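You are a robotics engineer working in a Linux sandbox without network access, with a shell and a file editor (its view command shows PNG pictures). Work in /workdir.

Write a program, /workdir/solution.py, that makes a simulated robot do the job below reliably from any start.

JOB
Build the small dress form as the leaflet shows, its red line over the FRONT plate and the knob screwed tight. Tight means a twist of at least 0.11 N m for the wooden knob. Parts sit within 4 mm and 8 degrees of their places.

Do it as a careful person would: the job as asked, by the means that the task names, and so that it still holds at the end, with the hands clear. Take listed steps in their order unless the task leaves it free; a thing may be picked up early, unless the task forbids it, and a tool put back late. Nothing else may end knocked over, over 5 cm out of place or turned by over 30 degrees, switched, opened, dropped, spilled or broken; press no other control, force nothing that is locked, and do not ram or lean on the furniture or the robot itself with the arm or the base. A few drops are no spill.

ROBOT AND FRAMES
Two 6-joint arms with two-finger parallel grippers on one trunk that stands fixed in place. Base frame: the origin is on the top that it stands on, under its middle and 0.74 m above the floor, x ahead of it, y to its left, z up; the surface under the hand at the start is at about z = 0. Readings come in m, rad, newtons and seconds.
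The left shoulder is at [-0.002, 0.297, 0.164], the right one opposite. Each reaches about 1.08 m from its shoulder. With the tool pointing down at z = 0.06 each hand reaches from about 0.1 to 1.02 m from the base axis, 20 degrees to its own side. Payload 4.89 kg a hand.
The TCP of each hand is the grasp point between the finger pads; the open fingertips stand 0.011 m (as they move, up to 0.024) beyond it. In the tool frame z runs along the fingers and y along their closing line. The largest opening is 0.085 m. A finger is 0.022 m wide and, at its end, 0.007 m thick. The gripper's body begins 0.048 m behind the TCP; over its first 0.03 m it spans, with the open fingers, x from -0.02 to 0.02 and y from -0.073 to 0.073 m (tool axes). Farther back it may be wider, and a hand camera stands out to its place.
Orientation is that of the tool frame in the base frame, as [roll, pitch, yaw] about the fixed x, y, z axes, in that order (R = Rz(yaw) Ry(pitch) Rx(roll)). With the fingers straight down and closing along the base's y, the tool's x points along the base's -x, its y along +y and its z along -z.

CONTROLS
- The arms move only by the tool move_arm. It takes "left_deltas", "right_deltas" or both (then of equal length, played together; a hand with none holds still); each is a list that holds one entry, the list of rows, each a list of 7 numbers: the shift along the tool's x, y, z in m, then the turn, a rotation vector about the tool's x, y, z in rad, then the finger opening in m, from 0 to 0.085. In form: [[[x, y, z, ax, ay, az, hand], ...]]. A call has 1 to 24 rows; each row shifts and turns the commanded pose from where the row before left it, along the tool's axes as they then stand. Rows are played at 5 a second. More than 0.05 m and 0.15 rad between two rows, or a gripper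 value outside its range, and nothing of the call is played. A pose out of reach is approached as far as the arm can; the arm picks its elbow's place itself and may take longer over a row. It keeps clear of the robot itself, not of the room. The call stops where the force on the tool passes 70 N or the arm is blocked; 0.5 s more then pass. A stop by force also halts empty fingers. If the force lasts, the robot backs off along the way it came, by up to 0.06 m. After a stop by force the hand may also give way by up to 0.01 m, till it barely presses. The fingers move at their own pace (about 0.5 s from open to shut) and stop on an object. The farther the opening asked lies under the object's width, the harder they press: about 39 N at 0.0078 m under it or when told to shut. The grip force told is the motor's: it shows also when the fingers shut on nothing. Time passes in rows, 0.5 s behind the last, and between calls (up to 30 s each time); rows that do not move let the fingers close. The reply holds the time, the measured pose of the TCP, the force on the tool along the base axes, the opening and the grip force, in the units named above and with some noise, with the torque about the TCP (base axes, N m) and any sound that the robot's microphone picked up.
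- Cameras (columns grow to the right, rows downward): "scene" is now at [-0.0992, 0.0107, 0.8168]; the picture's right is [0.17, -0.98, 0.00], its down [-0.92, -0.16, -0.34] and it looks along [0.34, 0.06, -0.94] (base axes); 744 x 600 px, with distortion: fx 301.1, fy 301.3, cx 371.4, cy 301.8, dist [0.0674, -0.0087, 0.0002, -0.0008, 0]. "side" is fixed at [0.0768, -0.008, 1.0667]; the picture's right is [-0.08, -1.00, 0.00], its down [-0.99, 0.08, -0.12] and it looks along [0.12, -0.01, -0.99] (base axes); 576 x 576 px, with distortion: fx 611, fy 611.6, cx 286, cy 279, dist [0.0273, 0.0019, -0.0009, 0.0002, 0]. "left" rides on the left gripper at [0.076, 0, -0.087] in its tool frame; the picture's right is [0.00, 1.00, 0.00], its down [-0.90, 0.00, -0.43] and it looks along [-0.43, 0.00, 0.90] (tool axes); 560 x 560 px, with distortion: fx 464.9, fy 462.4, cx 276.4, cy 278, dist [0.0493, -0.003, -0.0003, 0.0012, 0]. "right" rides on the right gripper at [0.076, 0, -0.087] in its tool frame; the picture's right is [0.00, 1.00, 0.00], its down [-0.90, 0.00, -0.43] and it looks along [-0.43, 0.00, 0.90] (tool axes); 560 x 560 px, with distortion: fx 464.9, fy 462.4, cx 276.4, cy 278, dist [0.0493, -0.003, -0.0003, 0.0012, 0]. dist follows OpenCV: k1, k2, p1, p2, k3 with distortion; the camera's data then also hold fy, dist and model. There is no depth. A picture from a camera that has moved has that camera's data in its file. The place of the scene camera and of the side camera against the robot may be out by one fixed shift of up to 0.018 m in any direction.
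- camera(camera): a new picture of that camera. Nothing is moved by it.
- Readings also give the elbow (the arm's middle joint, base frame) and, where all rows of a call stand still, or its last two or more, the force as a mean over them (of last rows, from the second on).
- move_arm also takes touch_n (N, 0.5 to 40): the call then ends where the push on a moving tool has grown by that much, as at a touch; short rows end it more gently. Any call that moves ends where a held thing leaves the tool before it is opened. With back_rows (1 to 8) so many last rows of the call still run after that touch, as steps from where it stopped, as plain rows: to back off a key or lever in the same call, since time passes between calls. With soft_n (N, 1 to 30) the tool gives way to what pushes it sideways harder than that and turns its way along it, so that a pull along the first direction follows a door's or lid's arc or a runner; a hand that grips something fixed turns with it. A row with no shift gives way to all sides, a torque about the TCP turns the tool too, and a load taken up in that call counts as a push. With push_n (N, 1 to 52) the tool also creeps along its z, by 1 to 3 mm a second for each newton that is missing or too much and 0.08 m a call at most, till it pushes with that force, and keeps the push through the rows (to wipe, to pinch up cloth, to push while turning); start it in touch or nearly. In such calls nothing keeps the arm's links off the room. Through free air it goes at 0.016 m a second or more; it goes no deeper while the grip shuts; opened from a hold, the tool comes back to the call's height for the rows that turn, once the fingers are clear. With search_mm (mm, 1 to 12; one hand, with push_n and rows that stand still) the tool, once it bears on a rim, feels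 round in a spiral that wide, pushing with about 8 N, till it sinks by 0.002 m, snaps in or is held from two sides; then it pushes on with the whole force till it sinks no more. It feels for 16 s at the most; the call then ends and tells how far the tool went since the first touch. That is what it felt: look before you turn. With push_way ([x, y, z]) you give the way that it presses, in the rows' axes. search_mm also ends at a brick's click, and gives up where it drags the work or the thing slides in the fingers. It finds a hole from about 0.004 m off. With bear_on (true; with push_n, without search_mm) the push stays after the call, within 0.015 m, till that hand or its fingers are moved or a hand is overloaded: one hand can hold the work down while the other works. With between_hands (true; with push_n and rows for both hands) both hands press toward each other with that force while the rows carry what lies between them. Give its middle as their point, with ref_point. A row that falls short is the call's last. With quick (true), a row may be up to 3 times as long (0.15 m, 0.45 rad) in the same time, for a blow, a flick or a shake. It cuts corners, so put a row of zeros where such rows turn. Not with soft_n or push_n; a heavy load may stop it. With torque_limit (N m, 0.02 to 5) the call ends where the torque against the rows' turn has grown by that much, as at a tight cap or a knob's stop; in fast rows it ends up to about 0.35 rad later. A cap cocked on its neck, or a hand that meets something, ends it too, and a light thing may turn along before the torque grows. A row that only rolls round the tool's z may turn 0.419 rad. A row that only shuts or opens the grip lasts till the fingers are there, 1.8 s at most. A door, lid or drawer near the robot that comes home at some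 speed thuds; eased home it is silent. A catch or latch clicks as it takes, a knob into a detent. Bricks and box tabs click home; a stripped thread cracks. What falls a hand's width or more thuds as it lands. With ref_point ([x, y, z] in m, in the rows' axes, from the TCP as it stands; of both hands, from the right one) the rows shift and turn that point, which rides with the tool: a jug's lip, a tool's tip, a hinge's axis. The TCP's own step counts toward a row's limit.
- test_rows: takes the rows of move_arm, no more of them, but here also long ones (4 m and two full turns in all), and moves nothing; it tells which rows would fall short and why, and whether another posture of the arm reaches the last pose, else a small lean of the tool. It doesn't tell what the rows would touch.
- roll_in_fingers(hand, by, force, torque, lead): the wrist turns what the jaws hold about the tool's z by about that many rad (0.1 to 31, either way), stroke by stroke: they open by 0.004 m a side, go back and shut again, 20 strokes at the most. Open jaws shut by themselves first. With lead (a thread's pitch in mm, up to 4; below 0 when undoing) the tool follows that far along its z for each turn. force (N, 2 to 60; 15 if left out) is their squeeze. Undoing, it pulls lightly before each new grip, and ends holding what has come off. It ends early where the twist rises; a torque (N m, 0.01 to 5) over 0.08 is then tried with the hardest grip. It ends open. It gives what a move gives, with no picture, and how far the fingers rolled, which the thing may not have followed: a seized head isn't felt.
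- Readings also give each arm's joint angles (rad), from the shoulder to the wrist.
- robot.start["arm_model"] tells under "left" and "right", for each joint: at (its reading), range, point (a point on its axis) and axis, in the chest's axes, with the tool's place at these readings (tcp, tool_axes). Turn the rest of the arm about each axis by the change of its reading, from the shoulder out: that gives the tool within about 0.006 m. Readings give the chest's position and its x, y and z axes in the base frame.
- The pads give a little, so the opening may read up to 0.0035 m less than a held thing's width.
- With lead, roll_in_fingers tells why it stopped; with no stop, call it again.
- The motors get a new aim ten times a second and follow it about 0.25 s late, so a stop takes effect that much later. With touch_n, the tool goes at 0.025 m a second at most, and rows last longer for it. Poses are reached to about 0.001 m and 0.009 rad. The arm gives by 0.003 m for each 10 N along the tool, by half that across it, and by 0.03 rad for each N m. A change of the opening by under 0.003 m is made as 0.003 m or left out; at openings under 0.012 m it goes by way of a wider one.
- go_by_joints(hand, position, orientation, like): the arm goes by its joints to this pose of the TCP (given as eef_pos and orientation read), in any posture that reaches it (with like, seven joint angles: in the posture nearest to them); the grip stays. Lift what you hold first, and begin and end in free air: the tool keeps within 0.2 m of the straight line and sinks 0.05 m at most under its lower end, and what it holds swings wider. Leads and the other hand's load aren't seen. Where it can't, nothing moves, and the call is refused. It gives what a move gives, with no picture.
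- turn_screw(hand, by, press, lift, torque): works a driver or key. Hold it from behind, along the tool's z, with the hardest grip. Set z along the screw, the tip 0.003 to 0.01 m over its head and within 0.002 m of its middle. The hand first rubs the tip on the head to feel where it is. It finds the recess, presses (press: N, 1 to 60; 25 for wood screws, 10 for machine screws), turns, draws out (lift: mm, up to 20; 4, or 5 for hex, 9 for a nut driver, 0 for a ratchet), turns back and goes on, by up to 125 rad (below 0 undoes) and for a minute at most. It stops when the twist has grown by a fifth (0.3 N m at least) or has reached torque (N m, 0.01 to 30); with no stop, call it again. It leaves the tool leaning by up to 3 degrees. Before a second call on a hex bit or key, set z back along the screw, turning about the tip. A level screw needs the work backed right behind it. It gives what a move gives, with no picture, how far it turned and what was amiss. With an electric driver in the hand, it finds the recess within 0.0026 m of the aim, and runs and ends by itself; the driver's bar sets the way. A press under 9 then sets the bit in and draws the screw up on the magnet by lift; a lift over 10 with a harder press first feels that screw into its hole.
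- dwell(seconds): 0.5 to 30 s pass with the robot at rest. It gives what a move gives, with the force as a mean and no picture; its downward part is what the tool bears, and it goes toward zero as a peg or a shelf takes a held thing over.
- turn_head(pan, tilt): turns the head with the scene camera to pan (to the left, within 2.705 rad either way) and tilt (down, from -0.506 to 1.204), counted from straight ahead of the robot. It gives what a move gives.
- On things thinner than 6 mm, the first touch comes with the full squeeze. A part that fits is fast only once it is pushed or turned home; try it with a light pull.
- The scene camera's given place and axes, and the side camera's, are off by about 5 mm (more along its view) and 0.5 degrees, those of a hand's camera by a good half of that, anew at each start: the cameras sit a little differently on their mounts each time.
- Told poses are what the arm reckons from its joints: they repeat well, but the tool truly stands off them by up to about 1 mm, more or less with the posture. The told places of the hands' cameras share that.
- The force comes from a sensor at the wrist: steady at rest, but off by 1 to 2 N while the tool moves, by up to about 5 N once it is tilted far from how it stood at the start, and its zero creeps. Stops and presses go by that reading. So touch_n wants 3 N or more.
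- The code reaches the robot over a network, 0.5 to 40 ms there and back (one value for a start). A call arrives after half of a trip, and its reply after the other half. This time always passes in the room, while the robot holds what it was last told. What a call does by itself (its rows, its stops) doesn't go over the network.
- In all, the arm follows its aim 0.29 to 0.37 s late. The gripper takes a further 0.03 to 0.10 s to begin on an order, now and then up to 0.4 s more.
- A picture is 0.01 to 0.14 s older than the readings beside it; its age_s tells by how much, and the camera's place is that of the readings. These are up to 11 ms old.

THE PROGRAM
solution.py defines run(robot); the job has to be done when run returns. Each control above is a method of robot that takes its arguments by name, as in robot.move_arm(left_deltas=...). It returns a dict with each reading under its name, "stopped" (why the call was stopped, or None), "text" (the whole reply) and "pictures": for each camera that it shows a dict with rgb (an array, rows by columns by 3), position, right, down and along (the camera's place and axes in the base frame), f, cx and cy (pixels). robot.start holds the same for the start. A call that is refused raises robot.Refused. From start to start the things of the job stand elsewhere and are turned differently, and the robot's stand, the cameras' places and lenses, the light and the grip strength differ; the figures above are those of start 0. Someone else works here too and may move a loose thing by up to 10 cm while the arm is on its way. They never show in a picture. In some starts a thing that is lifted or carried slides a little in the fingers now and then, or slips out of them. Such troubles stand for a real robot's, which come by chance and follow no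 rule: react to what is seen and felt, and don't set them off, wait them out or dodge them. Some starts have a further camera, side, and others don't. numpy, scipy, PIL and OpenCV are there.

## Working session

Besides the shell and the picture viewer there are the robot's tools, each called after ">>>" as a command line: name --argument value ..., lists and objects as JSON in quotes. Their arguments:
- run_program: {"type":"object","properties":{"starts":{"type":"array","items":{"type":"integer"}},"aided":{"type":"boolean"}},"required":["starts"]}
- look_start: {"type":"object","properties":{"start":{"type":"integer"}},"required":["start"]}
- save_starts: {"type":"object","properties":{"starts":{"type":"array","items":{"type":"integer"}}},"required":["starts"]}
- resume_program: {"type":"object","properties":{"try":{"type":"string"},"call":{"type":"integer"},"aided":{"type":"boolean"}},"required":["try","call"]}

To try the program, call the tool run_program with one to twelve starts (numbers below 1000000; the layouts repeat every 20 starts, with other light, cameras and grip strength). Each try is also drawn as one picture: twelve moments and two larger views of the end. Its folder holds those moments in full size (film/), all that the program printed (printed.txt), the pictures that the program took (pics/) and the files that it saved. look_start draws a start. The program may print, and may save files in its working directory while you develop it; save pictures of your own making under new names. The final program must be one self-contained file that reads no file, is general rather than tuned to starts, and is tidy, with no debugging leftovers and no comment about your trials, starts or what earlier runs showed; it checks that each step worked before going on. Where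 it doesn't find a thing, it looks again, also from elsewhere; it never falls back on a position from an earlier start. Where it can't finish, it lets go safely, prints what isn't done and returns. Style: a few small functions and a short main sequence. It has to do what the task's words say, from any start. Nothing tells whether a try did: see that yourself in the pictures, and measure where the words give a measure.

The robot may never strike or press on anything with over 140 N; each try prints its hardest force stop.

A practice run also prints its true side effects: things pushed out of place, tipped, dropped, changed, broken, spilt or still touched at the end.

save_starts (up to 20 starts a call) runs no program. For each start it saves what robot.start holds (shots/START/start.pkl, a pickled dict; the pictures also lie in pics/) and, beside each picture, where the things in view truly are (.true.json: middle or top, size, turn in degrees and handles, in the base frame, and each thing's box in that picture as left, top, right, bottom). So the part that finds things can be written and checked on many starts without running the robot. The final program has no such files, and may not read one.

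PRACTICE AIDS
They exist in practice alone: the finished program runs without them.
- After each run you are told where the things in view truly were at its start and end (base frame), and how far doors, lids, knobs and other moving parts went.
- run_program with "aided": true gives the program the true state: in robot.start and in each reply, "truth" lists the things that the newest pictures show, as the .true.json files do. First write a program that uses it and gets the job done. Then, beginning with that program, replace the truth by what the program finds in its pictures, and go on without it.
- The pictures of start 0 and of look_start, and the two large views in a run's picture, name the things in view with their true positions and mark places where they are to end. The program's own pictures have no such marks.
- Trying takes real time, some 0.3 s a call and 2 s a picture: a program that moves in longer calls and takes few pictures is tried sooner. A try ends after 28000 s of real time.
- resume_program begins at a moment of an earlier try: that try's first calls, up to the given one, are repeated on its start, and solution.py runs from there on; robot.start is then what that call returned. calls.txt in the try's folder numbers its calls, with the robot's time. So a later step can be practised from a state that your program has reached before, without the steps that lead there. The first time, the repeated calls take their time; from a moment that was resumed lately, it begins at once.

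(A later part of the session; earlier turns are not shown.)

View /workdir/pics/a.png

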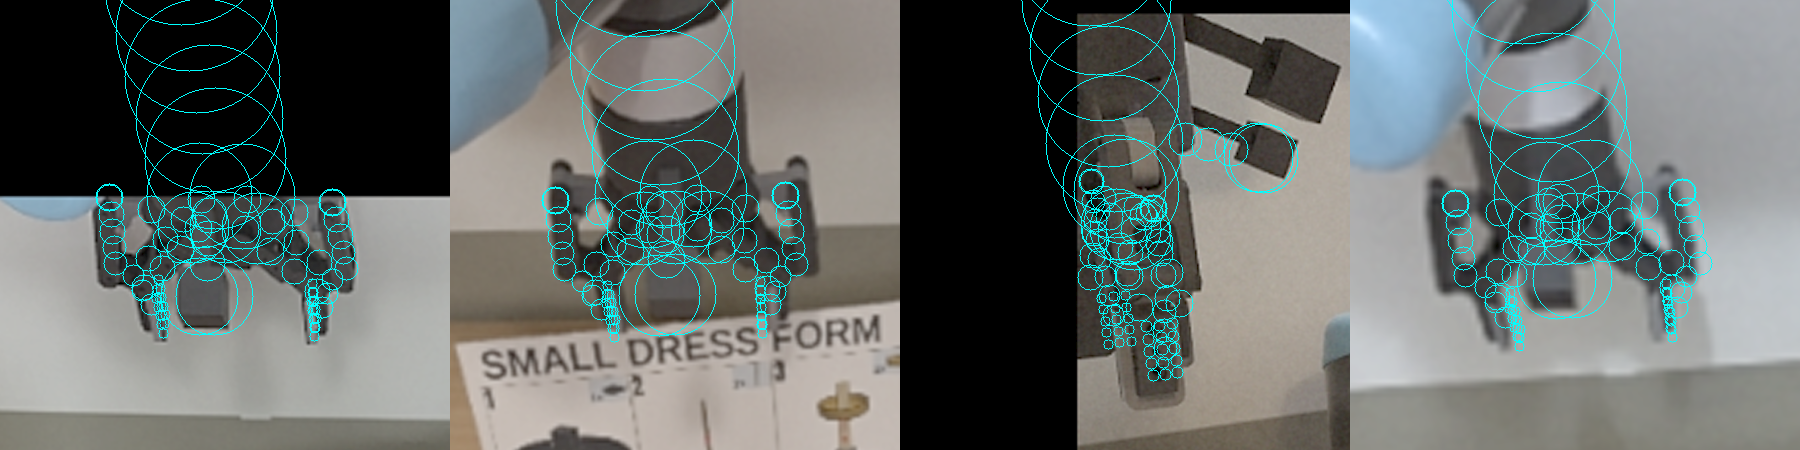

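```bash
cd /workdir/dev; ls; wc -l src/*; cat mk.sh; cat src/a_geometry.py src/b_shapes.py
```

```text
P1.pkl
P2.pkl
P3.pkl
P4.pkl
aid.py
aid_survey.py
base0.py
cam0.py
devfit.py
drv.py
e1.py
e2.py
e3.py
e4.py
e5.py
f1.py
f2.py
f3.py
f3b.py
f4.py
f4b.py
f5.py
feas.py
feas.txt
kin0.py
kin1.py
m.py
mk.sh
mont.py
show.py
src
t.py
t2.py
t3.py
t4.py
tplan.py
tr.py
vis1.py
world1.py
z.py
   64 src/a_geometry.py
  116 src/b_shapes.py
  175 src/c_arms.py
  131 src/d_vision.py
  120 src/e_rig.py
  230 src/f_job.py
  836 total
#!/bin/bash
cd /workdir/dev; cat src/?_*.py > m.py; cat aid.py >> m.py; cat m.py "$@" > ../solution.py
"""Builds the small dress form: pole, dish, column, hip, waist, bust, neck plate, knob and the two arms.

Every thing is found by fitting the outline of its shape to pictures from a hand camera. Poses are 4 x 4 matrices;
a thing's own frame has z up and its front toward -y. One hand works at a time while the other is parked.
"""
from dataclasses import dataclass

import cv2
import numpy as np
from numpy.linalg import inv, norm
from scipy.spatial.transform import Rotation

MM = 0.001
PI = np.pi
UP = np.array([0.0, 0.0, 1.0])


class Mishap(Exception):
    """A step did not go as planned."""


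# ------------------------------------------------------------------------------------------------------------ poses

def shift(x=0.0, y=0.0, z=0.0):
    offset = np.stack(np.broadcast_arrays(x, y, z), -1)
    pose = np.zeros(offset.shape[:-1] + (4, 4)) + np.eye(4)
    pose[..., :3, 3] = offset
    return pose


def turn(axis, angle):
    i, j = {"x": (1, 2), "y": (2, 0), "z": (0, 1)}[axis]
    pose = np.zeros(np.shape(angle) + (4, 4)) + np.eye(4)
    pose[..., i, i] = pose[..., j, j] = np.cos(angle)
    pose[..., j, i], pose[..., i, j] = np.sin(angle), -np.sin(angle)
    return pose


def from_twist(twist):
    """The pose for a shift followed by a rotation vector."""
    pose = shift(*twist[:3])
    pose[:3, :3] = Rotation.from_rotvec(twist[3:]).as_matrix()
    return pose


def to_twist(pose):
    return np.r_[pose[:3, 3], Rotation.from_matrix(pose[:3, :3]).as_rotvec()]


def between(start, end, step, angle=0.12):
    """Poses along the straight way from start to end, the end included."""
    twist = to_twist(inv(start) @ end)
    count = max(1, int(np.ceil(max(norm(twist[:3]) / step, norm(twist[3:]) / angle))))
    return [start @ from_twist(twist * (k + 1) / count) for k in range(count)]


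def placed(pose, points):
    return points @ pose[:3, :3].T + pose[:3, 3]


def unit(vectors):
    return vectors / (norm(vectors, axis=-1, keepdims=True) + 1e-12)


# ---------------------------------------------------------------------------------------- shapes, measures in mm

@dataclass
class Shape:
    edges: np.ndarray       # both ends and the normals of the two faces that meet there
    sharp: np.ndarray       # edges that show even where they are no outline
    faces: np.ndarray       # triangles

    def __add__(self, other):
        return Shape(*map(np.concatenate, zip(vars(self).values(), vars(other).values())))


def ring(a, z, b=None, y=0.0, power=2.0, count=32):
    angle = (np.arange(count) + 0.5) * 2 * PI / count
    c, s = np.cos(angle), np.sin(angle)
    size = (abs(c) ** power + abs(s) ** power) ** (-1 / power)
    return np.c_[a * size * c, y + (b or a) * size * s, z + 0 * angle] * MM


def oblong(a, z, b=None, x=0.0, y=0.0):
    return (np.array([[1, 1, 0], [-1, 1, 0], [-1, -1, 0], [1, -1, 0]]) * [a, b or a, 0] + [x, y, z]) * MM


def loft(*rings):
    """The closed body through rings that are listed from the bottom outward and up."""
    a = np.array([0 * rings[0] + rings[0].mean(0), *rings, 0 * rings[0] + rings[-1].mean(0)])
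    b = np.roll(a, -1, 1)
    n = unit(np.cross(b[1:] - a[:-1], a[1:] - b[:-1]))
    edges = np.r_[np.stack([a[1:-1], b[1:-1], n[:-1], n[1:]], 2),
                  np.stack([a[1:-2], a[2:-1], n[1:-1], np.roll(n[1:-1], 1, 1)], 2)].reshape(-1, 4, 3)
    faces = np.r_[np.stack([a[1:-1], b[1:-1], b[2:]], 2), np.stack([a[:-2], b[1:-1], a[1:-1]], 2)]
    return Shape(edges, (edges[:, 2] * edges[:, 3]).sum(1) < 0.72, faces.reshape(-1, 3, 3))


def turned(*profile, count=32):
    return loft(*[ring(radius, z, count=count) for radius, z in profile])


def padded(*profile):
    return loft(*[ring(a, z, b, y, 2.4 if a > 15 else 2) for a, b, y, z in profile])


def block(a, b, bottom, top, x=0.0, y=0.0):
    return loft(oblong(a, bottom, b, x, y), oblong(a, top, b, x, y))


def mark(outline, normal=UP):
    """A closed line on a flat face."""
    edges = np.stack([outline, np.roll(outline, -1, 0), 0 * outline + normal, 0 * outline + normal], 1)
    return Shape(edges, np.ones(len(edges), bool), np.zeros((0, 3, 3)))


def bore(bottom, top):
    return mark(oblong(5.3, top)) + mark(oblong(5.3, bottom), -UP)


def bracket(x, y, top):
    return block(4.3, 8.8, top - 14, top, x, y) + mark(oblong(1.8, top, 6.3, x, y))


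def box(a, b, bottom, top, x=0.0, y=0.0, lean=0.0):
    """A solid to keep clear of: its pose and half sizes. With b = 0 it is a cylinder."""
    middle = shift(x * MM, y * MM, (bottom + top) / 2 * MM)
    return middle @ turn("x", lean), np.array([a, b, (top - bottom) / 2]) * MM


SHAPES = {
    "leaflet": loft(oblong(210, 0, 96.5), oblong(210, 265, 1, y=37.5)),
    "stand board": block(105, 100, 0, 8) + block(11.9, 11.9, 8, 33.6, -68.2, 62),
    "body board": block(105, 100, 0, 8) + block(5.8, 38.9, 8, 134, 56.4, 53.2)
    + bracket(66.7, 28.3, 134) + bracket(66.7, 78.3, 134),
    "foot": turned((60, 0), (60, 7.1), (56.7, 10.6), (20, 13.2), count=48) + block(9.8, 9.8, 13.2, 37)
    + mark(oblong(5.15, 37)) + mark(oblong(16.3, 13.2, 5.4, y=-47.6)),
    "pole": loft(oblong(4, 0), oblong(5, 2), oblong(5, 233), oblong(4, 235)) + turned((4, 235), (4, 244.3), (3, 246)),
    "dish": turned((20, 0), (28.1, 3), (29.1, 14.1), (27.1, 14.1), (26.1, 6.1), (20, 5.1)) + bore(0, 5.1),
    "column": turned((13.9, 0), (14, 4.1), (10.7, 7), (13.6, 13.1), (14, 22.3), (13.4, 30.4), (9.6, 35.2), (14, 38.3),
                     (14, 42)) + bore(0, 42),
    "hip": padded((42.3, 25.8, 0.9, 0), (43.2, 27, 1.3, 12), (42.6, 26.8, 1.6, 24), (38.8, 24.8, 1.1, 38),
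                  (33.2, 21.9, 0, 50)) + bore(0, 50),
    "waist": padded((33.2, 21.9, 0, 0), (29.8, 20, 0, 8), (28.4, 19.6, 0, 14), (29.5, 20.1, 0, 20), (32.1, 21.4, 0, 28))
    + bore(0, 28),
    "bust": padded((32.2, 21.4, 0, 0), (34.9, 24, -1, 12), (37.5, 24.4, -0.7, 26), (38.4, 21.2, 0.6, 40),
                   (39.7, 16, 0.4, 50), (32.9, 14, 1, 57), (12.9, 13.5, 0, 64), (12.5, 12.5, 0, 76))
    + bore(0, 76) + bracket(-42.7, 0, 48) + bracket(42.7, 0, 48),
    "neck plate": turned((14.4, 0), (15.05, 8.2), (13.1, 10)) + bore(0, 10),
    "knob": turned((10.9, 0), (10.9, 2.7), (10.3, 4.9), (13.2, 9.3), (13.6, 16), (13.4, 20), (11.5, 23.7), (5.8, 26.9),
                   (1, 28)),
    "arm": turned((5.1, -121), (6.9, -112), (8.4, -80), (9.45, -50), (10.6, -17), (9.6, -6.1), (6.05, 0), count=24)
    + block(4.6, 5.9, -8.3, -5.3, -12.6) + block(1.5, 5.9, -20, -8.3, -15.7),
}
SOLIDS = {
    "leaflet": [box(210, 4, -17, 283, y=-28, lean=-0.468), box(210, 4, -4, 270, y=65, lean=0.219),
                box(210, 55, 0, 120, y=25)],
    "stand board": [box(105, 100, 0, 8), box(12, 12, 8, 34, -68, 62), box(6, 6, 8, 30, 35, 45)],
    "body board": [box(105, 100, 0, 8), box(6, 39, 8, 134, 56.4, 53.2)],
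    "foot": [box(60, 0, 0, 13), box(10, 10, 13, 37)],
    "pole": [box(5, 5, 0, 246)],
    "dish": [box(29, 0, 0, 14)],
    "column": [box(14, 0, 0, 42)],
    "hip": [box(42, 27, 0, 38, y=1), box(34, 22, 38, 50)],
    "waist": [box(32, 22, 0, 28)],
    "bust": [box(36, 26, 0, 48, y=-3), box(47, 9, 34, 48), box(34, 14, 48, 60), box(13, 0, 60, 76)],
    "neck plate": [box(15, 0, 0, 10)],
    "knob": [box(13.6, 0, 0, 28)],
    "arm": [box(10.6, 0, -122, 0)],
}
ROOM = [box(3000, 3000, -999, 0), box(3000, 500, 0, 3000, y=-1100), box(500, 3000, 0, 3000, x=1190),
        box(210, 620, 615, 1000, x=625), box(65, 20, 510, 620, 625, 355), box(65, 20, 510, 620, 625, -355)]
MAST = [box(47, 0, 0, 100), box(103, 22, 98, 126, x=-28), box(100, 140, 790, 1010, x=-160),
        (shift(-0.083, 0, 0.46) @ turn("y", -0.22), np.array([0.018, 0.018, 0.36]))]


def kind(name):
    return "arm" if name.endswith("arm") else name
```

```bash
cd /workdir/dev; cat src/c_arms.py src/d_vision.py
```

```text
# ------------------------------------------------------------------------------------- the arms and their clearance

HANDS = ("right", "left")
MIRROR = {"right": np.eye(4), "left": np.diag([1.0, -1, 1, 1])}
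SHOULDER = shift(0.06, -0.42, 0.164)
LIMITS = np.array([[-2.967, 2.967], [-1.658, 1.954], [0.035, 2.862], [-1.151, 4.764], [0.3, 2.84], [-3.054, 3.054]])
PARKED = {"right": np.array([1.5, -0.08, 0.32, 0.24, 1.57, 0]), "left": np.array([1.4, -0.4, 0.9, 0.5, 1.57, 0])}
DOWN = turn("y", PI)
CAMERA = shift(0.076, 0, -0.087) @ turn("y", -0.4433) @ turn("z", PI / 2)
WIDEST = 0.085


def link_poses(hand, joints):
    """The poses of the four links and of the tool, for each row of joint angles."""
    q = np.atleast_2d(joints).T
    links = [MIRROR[hand] @ SHOULDER @ turn("z", q[0])]
    links.append(links[-1] @ shift(0, 0.138, 0) @ turn("y", q[1]))
    links.append(links[-1] @ shift(0, -0.131, 0.425) @ turn("y", q[2]))
    links.append(links[-1] @ shift(0, 0.127, 0.392) @ turn("y", -q[3]))
    wrist = links[-1] @ shift(x=0.1) @ turn("x", PI / 2 - q[4]) @ turn("z", -q[5])
    return links + [wrist @ DOWN @ shift(z=0.242) @ MIRROR[hand]]


def joints_for(hand, tools):
    """Joint angles with the elbow up for each tool pose; nan where it is out of reach."""
    wrist = inv(SHOULDER) @ MIRROR[hand] @ np.reshape(tools, (-1, 4, 4)) @ MIRROR[hand] @ shift(z=-0.242) @ DOWN
    x, y, z = wrist[:, :3, 3].T
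    with np.errstate(invalid="ignore"):
        pan = np.arctan2(y, x) - np.arcsin(0.134 / np.hypot(x, y))
        w = turn("z", -pan) @ wrist
        pitch = np.arctan2(w[:, 0, 2], w[:, 2, 2])
        out, up = w[:, 0, 3] - 0.1 * np.cos(pitch), z + 0.1 * np.sin(pitch)
        elbow = np.arccos((out ** 2 + up ** 2 - 0.425 ** 2 - 0.392 ** 2) / (2 * 0.425 * 0.392))
        lift = np.arctan2(out, up) - np.arctan2(0.392 * np.sin(elbow), 0.425 + 0.392 * np.cos(elbow))
        q = np.c_[pan, lift, elbow, lift + elbow - pitch, np.arccos(-w[:, 1, 2]), -np.arctan2(w[:, 1, 0], w[:, 1, 1])]
        q = (q - LIMITS.mean(1) + PI) % (2 * PI) - PI + LIMITS.mean(1)
        q[~((q > LIMITS[:, 0] + 0.06) & (q < LIMITS[:, 1] - 0.06)).all(1)] = np.nan
    return q


def pointing(heading, tilt):
    """The tool pointing down, then tilted about its closing line; a tilt above zero raises the camera."""
    return turn("z", heading) @ turn("y", tilt) @ DOWN


def beads(start, end, radius, count):
    """A row of spheres: centres and radii."""
    return np.c_[np.linspace(start, end, count), np.zeros(count) + radius]


LINKS = [np.r_[beads((0, 0, -0.15), (0, 0, 0.015), np.linspace(0.075, 0.063, 5), 5),
               beads((0, 0.04, 0), (0, 0.15, 0), 0.064, 4)],
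         np.r_[beads((0, 0, 0.05), (0, 0, 0.375), [0.06, 0.05] + [0.046] * 5 + [0.05, 0.06], 9),
               beads((0, 0.012, 0.425), (0, -0.125, 0.425), 0.063, 5)],
         np.r_[beads((0, 0, 0.05), (0, 0, 0.36), [0.055] + [0.041] * 9, 10),
               beads((0, -0.018, 0.392), (0, 0.09, 0.392), 0.043, 5)],
         beads((-0.022, 0, 0), (0.07, 0, 0), 0.043, 5)]
BASE, UPPER_ARM, FOREARM, WRIST, HAND = slice(0, 5), slice(0, 16), slice(16, 36), slice(36, None), slice(46, None)


def tip_reach(gap):
    """How far the fingertips stand beyond the TCP at this opening."""
    return 0.011 + 0.0572 * (np.sqrt(1 - ((gap / 2 - 0.0051) / 0.0572) ** 2) - 0.757)


def hand_beads(gap, leeway=0.0):
    """The wrist, the camera and the fingers; the leeway thins the fingers for work close to things."""
    tip, y = tip_reach(gap), gap / 2
    crank = np.arccos((y - 0.0055) / 0.0575) - 0.99
    knuckle, follower = np.array([0, 0.0306 + 0.0317 * np.cos(crank), 0.0317 * np.sin(crank) - 0.0835]), (0, y, tip)
    finger = np.concatenate(
        [beads((x, y + 0.0035, tip - 0.004), (x, y + 0.0035, tip - 0.032), 0.0035, 5) for x in (-0.007, 0, 0.007)]
        + [beads((x, 0.013, -0.0775), np.add(follower, (x, 0.008, -0.044)), 0.008, 4) for x in (-0.011, 0.011)]
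        + [beads(knuckle, np.add(follower, (0, 0.025, -0.051)), 0.0075, 5), beads((0, 0.04, -0.08), knuckle, 0.008, 2),
           beads(np.add(follower, (0, 0.009, -0.02)), np.add(follower, (0, 0.016, -0.042)), 0.007, 3)])
    finger[:, 3] -= leeway
    return np.r_[beads((0, 0, -0.265), (0, 0, -0.115), np.linspace(0.043, 0.039, 7), 7),
                 beads((0, -0.018, -0.068), (0, 0.018, -0.068), 0.021, 3),
                 beads((0, -0.012, -0.09), (0, 0.012, -0.09), 0.03, 2),
                 beads((0.04, 0, -0.115), (0.066, 0, -0.108), 0.01, 3),
                 beads((0.083, -0.004, -0.102), (0.083, 0.004, -0.102), 0.021, 2), finger, finger * [1, -1, 1, 1]]


def part_beads(name, pose):
    rows = []
    for place, (a, b, c) in SOLIDS[kind(name)]:
        radius = min(a, b or a, c, 0.012)
        spans = [np.linspace(radius - s, s - radius, int(s / radius + 0.99)) for s in (a, b or a, c)]
        centres = np.stack(np.meshgrid(*spans), -1).reshape(-1, 3)
        rows.append(np.c_[placed(pose @ place, centres), radius + 0 * centres[:, 0]])
    return np.concatenate(rows)


def arm_beads(hand, joints, on_tool):
    groups = LINKS + [on_tool]
    centres = [T[:, None, :3, 3] + group[:, :3] @ T[:, :3, :3].transpose(0, 2, 1)
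               for T, group in zip(link_poses(hand, joints), groups)]
    return np.concatenate(centres, 1), np.concatenate(groups)[:, 3]


def gap_to_solids(centres, radii, solids, enough=0.06):
    """For each set of beads the least gap to the solids."""
    least = np.full(len(centres), enough)
    low, high = centres.min(0) - (radii + enough)[:, None], centres.max(0) + (radii + enough)[:, None]
    for pose, (a, b, c) in solids:
        extent = abs(pose[:3, :3]) @ [a, b or a, c]
        near = ((low < pose[:3, 3] + extent) & (high > pose[:3, 3] - extent)).all(1)
        if near.any():
            x, y, z = abs(pose[:3, :3].T @ (centres[:, near].reshape(-1, 3) - pose[:3, 3]).T)
            out = np.array([x - a, y - b, z - c] if b else [np.hypot(x, y) - a, z - c])
            gaps = np.sqrt((np.maximum(out, 0) ** 2).sum(0)) + np.minimum(out.max(0), 0)
            least = np.minimum(least, (gaps.reshape(len(centres), -1) - radii[near]).min(1))
    return least


def gap_to_beads(centres, radii, others, other_radii, enough=0.06):
    reach = (radii[:, None] + other_radii + enough)[..., None]
    near = (centres.min(0)[:, None] < others.max(0) + reach) & (centres.max(0)[:, None] > others.min(0) - reach)
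    i, j = np.nonzero(near.all(-1))
    return (norm(centres[:, i] - others[:, j], axis=2) - radii[i] - other_radii[j]).min(1, initial=enough)


def clearance(hand, joints, on_tool, solids):
    """For each row of joint angles the least gap to the solids, the room and the robot, the other arm parked."""
    joints = np.atleast_2d(joints)
    least, valid = np.full(len(joints), -1.0), ~np.isnan(joints).any(1)
    if valid.any():
        other = HANDS[1 - HANDS.index(hand)]
        c, r = arm_beads(hand, joints[valid], on_tool)
        moving = c[:, BASE.stop:], r[BASE.stop:]
        to_robot = [gap_to_beads(c, r, *arm_beads(other, PARKED[other], hand_beads(WIDEST))) - 0.012,
                    gap_to_beads(c[:, WRIST], r[WRIST], c[:, UPPER_ARM], r[UPPER_ARM]) - 0.012,
                    gap_to_beads(c[:, HAND], r[HAND], c[:, FOREARM], r[FOREARM]) - 0.012,
                    gap_to_solids(*moving, MAST) - 0.008]
        least[valid] = np.min(to_robot + [gap_to_solids(*moving, ROOM + solids)], 0)
    return least


def joint_line(start, end, step=0.03):
    return np.linspace(start, end, int(abs(end - start).max() / step) + 2)


def find_way(is_free, start, end, tries=2500):
    """Joint angles to pass from start to end, by growing a random tree from each of them; None if there is no way."""
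    rng = np.random.default_rng(0)
    low = np.maximum(np.minimum(start, end) - 0.8, LIMITS[:, 0] + 0.1)
    high = np.minimum(np.maximum(start, end) + 0.8, LIMITS[:, 1] - 0.1)

    def is_open(a, b):
        return is_free(joint_line(a, b, 0.2)) and is_free(joint_line(a, b))

    def grow(branches, goal, reach):
        branch = min(branches, key=lambda b: abs(b[-1] - goal) @ [3, 3, 2, 1, 1, 0.5])
        node = branch[-1] + (goal - branch[-1]) * min(1, reach / (abs(goal - branch[-1]).max() + 1e-9))
        if is_open(branch[-1], node):
            branches.append(branch + [node])
            return True
        return False

    if is_open(start, end):
        return [start, end]
    trees = [[start]], [[end]]
    for k in range(tries):
        this, other = trees[k % 2], trees[1 - k % 2]
        if grow(this, rng.uniform(low, high), rng.choice([0.15, 0.5])) and grow(other, this[-1][-1], 9):
            way = trees[0][-1] + trees[1][-1][-2::-1]
            way = [q for a, b in zip(way, way[1:]) for q in joint_line(a, b, 0.4)[:-1]] + [end]
            for _ in range(50):
                i, j = sorted(rng.integers(0, len(way), 2))
                if j > i + 1 and is_open(way[i], way[j]):
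                    way = way[:i + 1] + way[j:]
            return way
    return None


# ----------------------------------------------------------------------------------------------------------- seeing

class View:
    """A picture, the pose of its camera and the faces that stand in its way, by name."""

    def __init__(self, picture, pose, screens):
        self.picture, self.pose, self.screens = picture, pose, screens
        self.image = picture["rgb"].astype(np.float32)

    def project(self, points):
        lens = self.picture
        x, y, z = np.moveaxis((points - self.pose[:3, 3]) @ self.pose[:3, :3], -1, 0)
        x, y = x / np.maximum(z, 1e-3), y / np.maximum(z, 1e-3)
        k1, k2, p1, p2 = lens["dist"][:4]
        r2 = np.minimum(x * x + y * y, 4)
        k = 1 + k1 * r2 + k2 * r2 * r2
        return np.stack([lens["cx"] + lens["f"] * (x * k + 2 * p1 * x * y + p2 * (r2 + 2 * x * x)),
                         lens["cy"] + lens["fy"] * (y * k + 2 * p2 * x * y + p1 * (r2 + 2 * y * y))], -1)

    def shows(self, pixels):
        return ((pixels > 4) & (pixels < np.array(self.image.shape[1::-1]) - 5)).all(-1)

    def across(self, points, directions):
        """The pixels of points on edges, and the directions across these edges in the picture."""
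        pixels = self.project(points)
        return pixels, unit(self.project(points + 1e-4 * directions) - pixels)[:, ::-1] * [-1, 1]


def finger_faces(gap):
    tip, y = tip_reach(gap) / MM, gap / 2 / MM
    boxes = [(13, 6, tip - 40, tip + 2, y + 4.5), (20, 18, -80, tip - 33, y + 16), (10, 5, tip - 40, tip - 8, y + 12)]
    return np.concatenate([block(*size, y=side * middle).faces for *size, middle in boxes for side in (-1, 1)])


def is_hidden(points, eye, faces):
    rays, corners = points - eye, faces - eye
    normals = np.cross(corners[:, 1] - corners[:, 0], corners[:, 2] - corners[:, 0])
    levels = (normals * corners[:, 0]).sum(1)
    sides = np.cross(corners, np.roll(corners, -1, 1))
    middle = rays.mean(0)
    near = (levels < 0) & (sides @ middle < norm(sides, axis=2) * norm(rays - middle, axis=1).max()).all(1)
    hit = (rays * (1 - 0.003 / norm(rays, axis=1, keepdims=True))) @ normals[near].T < levels[near]
    for side in range(3):
        hit &= rays @ sides[near, side].T <= 0
    return hit.any(1)


def outline(view, name, pose, spacing=4.0):
    """Points on those edges of a thing that the view should show, and the edges' directions, in the thing's frame."""
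    shape, eye = SHAPES[kind(name)], view.pose[:3, 3]
    to_eye = unit(placed(inv(pose), eye) - shape.edges[:, :2].mean(1))
    facing = (shape.edges[:, 2:] * to_eye[:, None]).sum(2)
    ends = shape.edges[(facing.prod(1) < 0) | (shape.sharp & (facing.max(1) > 0.15)), :2]
    lengths = norm(np.diff(view.project(placed(pose, ends)), axis=1)[:, 0], axis=1)
    run = np.r_[0, np.cumsum(np.minimum(lengths, 1500))]
    index, share = np.divmod(np.interp(np.arange(spacing / 2, run[-1], spacing), run, np.arange(len(run))), 1)
    start, end = ends[index.astype(int)].transpose(1, 0, 2)
    points = start + share[:, None] * (end - start)
    keep = view.shows(view.project(placed(pose, points)))
    if keep.any():
        screens = [placed(pose, shape.faces)] + [faces for other, faces in view.screens.items() if other != name]
        keep[keep] = ~is_hidden(placed(pose, points[keep]), eye, np.concatenate(screens))
    return points[keep], unit(end - start)[keep]


def nearest_edges(view, pixels, across, reach):
    """How far across each pixel the nearest clear edge lies, and its strength from 0 to 1."""
    steps = np.arange(-reach - 1.5, reach + 1.6, 0.5)
    line = pixels[:, None] + steps[:, None] * across[:, None]
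    colours = np.mean([cv2.remap(view.image, np.float32(line + across[:, None, ::-1] * [side, -side]), None,
                                 cv2.INTER_CUBIC, borderMode=cv2.BORDER_REPLICATE) for side in (-1.5, 0, 1.5)], 0)
    change = colours[:, 3:] + colours[:, 2:-1] - colours[:, 1:-2] - colours[:, :-3]
    size, contrast = norm(change, axis=2), norm(change / (colours[:, 2:-1] + colours[:, 1:-2] + 60), axis=2)
    before, here, after, offsets = size[:, :-2], size[:, 1:-1], size[:, 2:], steps[3:-2] - 0.25
    strength = np.minimum(contrast[:, 1:-1] / 0.15, 1) * (here >= before) * (here > after)
    best = np.argmax(strength * np.exp(-0.7 * (offsets / reach) ** 2), 1)
    before, here, after, strength = (a[np.arange(len(best)), best] for a in (before, here, after, strength))
    return offsets[best] + 0.25 * np.clip((before - after) / (before - 2 * here + after - 1e-6), -1, 1), strength


def match_edges(view, name, pose, reach):
    """Outline points, the pixels of the edges found near them, the directions across and the strengths."""
    points, directions = outline(view, name, pose)
    if len(points) < 8:
        return np.zeros((0, 3)), np.zeros((0, 2)), np.zeros((0, 2)), np.zeros(0)
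    pixels, across = view.across(placed(pose, points), directions @ pose[:3, :3].T)
    offsets, strength = nearest_edges(view, pixels, across, reach)
    return points, pixels + offsets[:, None] * across, across, strength


def support(views, name, pose):
    """The share of the thing's outline that lies on edges in the views."""
    strength = np.concatenate([match_edges(view, name, pose, 1.5)[3] for view in views])
    return strength.sum() / (len(strength) + 10)


def fit(views, name, pose, slack, reaches=(10, 6, 4, 2.5, 2), pivot=None, camera_slack=np.zeros(6)):
    """Moves a pose till the thing's outline lies on the edges in the views; gives it and the camera's correction.

    The slack tells how far it is expected to shift along and turn about the axes of the pivot (its own, if none).
    """
    pivot = pose if pivot is None else pivot
    scale = np.r_[slack, camera_slack]
    freedoms = np.diag(scale)[scale > 0]

    def poses_at(x):
        twists = x @ freedoms
        return pivot @ from_twist(twists[:6]) @ inv(pivot) @ pose, from_twist(twists[6:])

    def as_told(x):
        thing, correction = poses_at(x)
        return [view.pose @ inv(view.pose @ correction) @ thing for view in views]

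    def misses(x):
        return np.concatenate([((view.project(placed(thing, points)) - pixels) * across).sum(1)
                               for view, thing, (points, pixels, across, _) in zip(views, as_told(x), matches)])

    x = np.zeros(len(freedoms))
    for reach in reaches:
        matches = [match_edges(view, name, thing, reach) for view, thing in zip(views, as_told(x))]
        trust = np.concatenate([match[3] for match in matches]) ** 2
        trust *= 100 * len(views) / (len(trust) + 100)
        miss, step = misses(x), 0 * x
        slopes = np.array([(misses(x + 0.01 * axis) - miss) / 0.01 for axis in np.eye(len(x))])
        for k in range(8):
            weights = trust / (1 + ((miss + step @ slopes) / (reach * max(0.25, 0.7 ** k))) ** 2)
            step = -np.linalg.solve(slopes * weights @ slopes.T + np.eye(len(x)), slopes * weights @ miss + x)
        x = x + step
    return poses_at(x)
```

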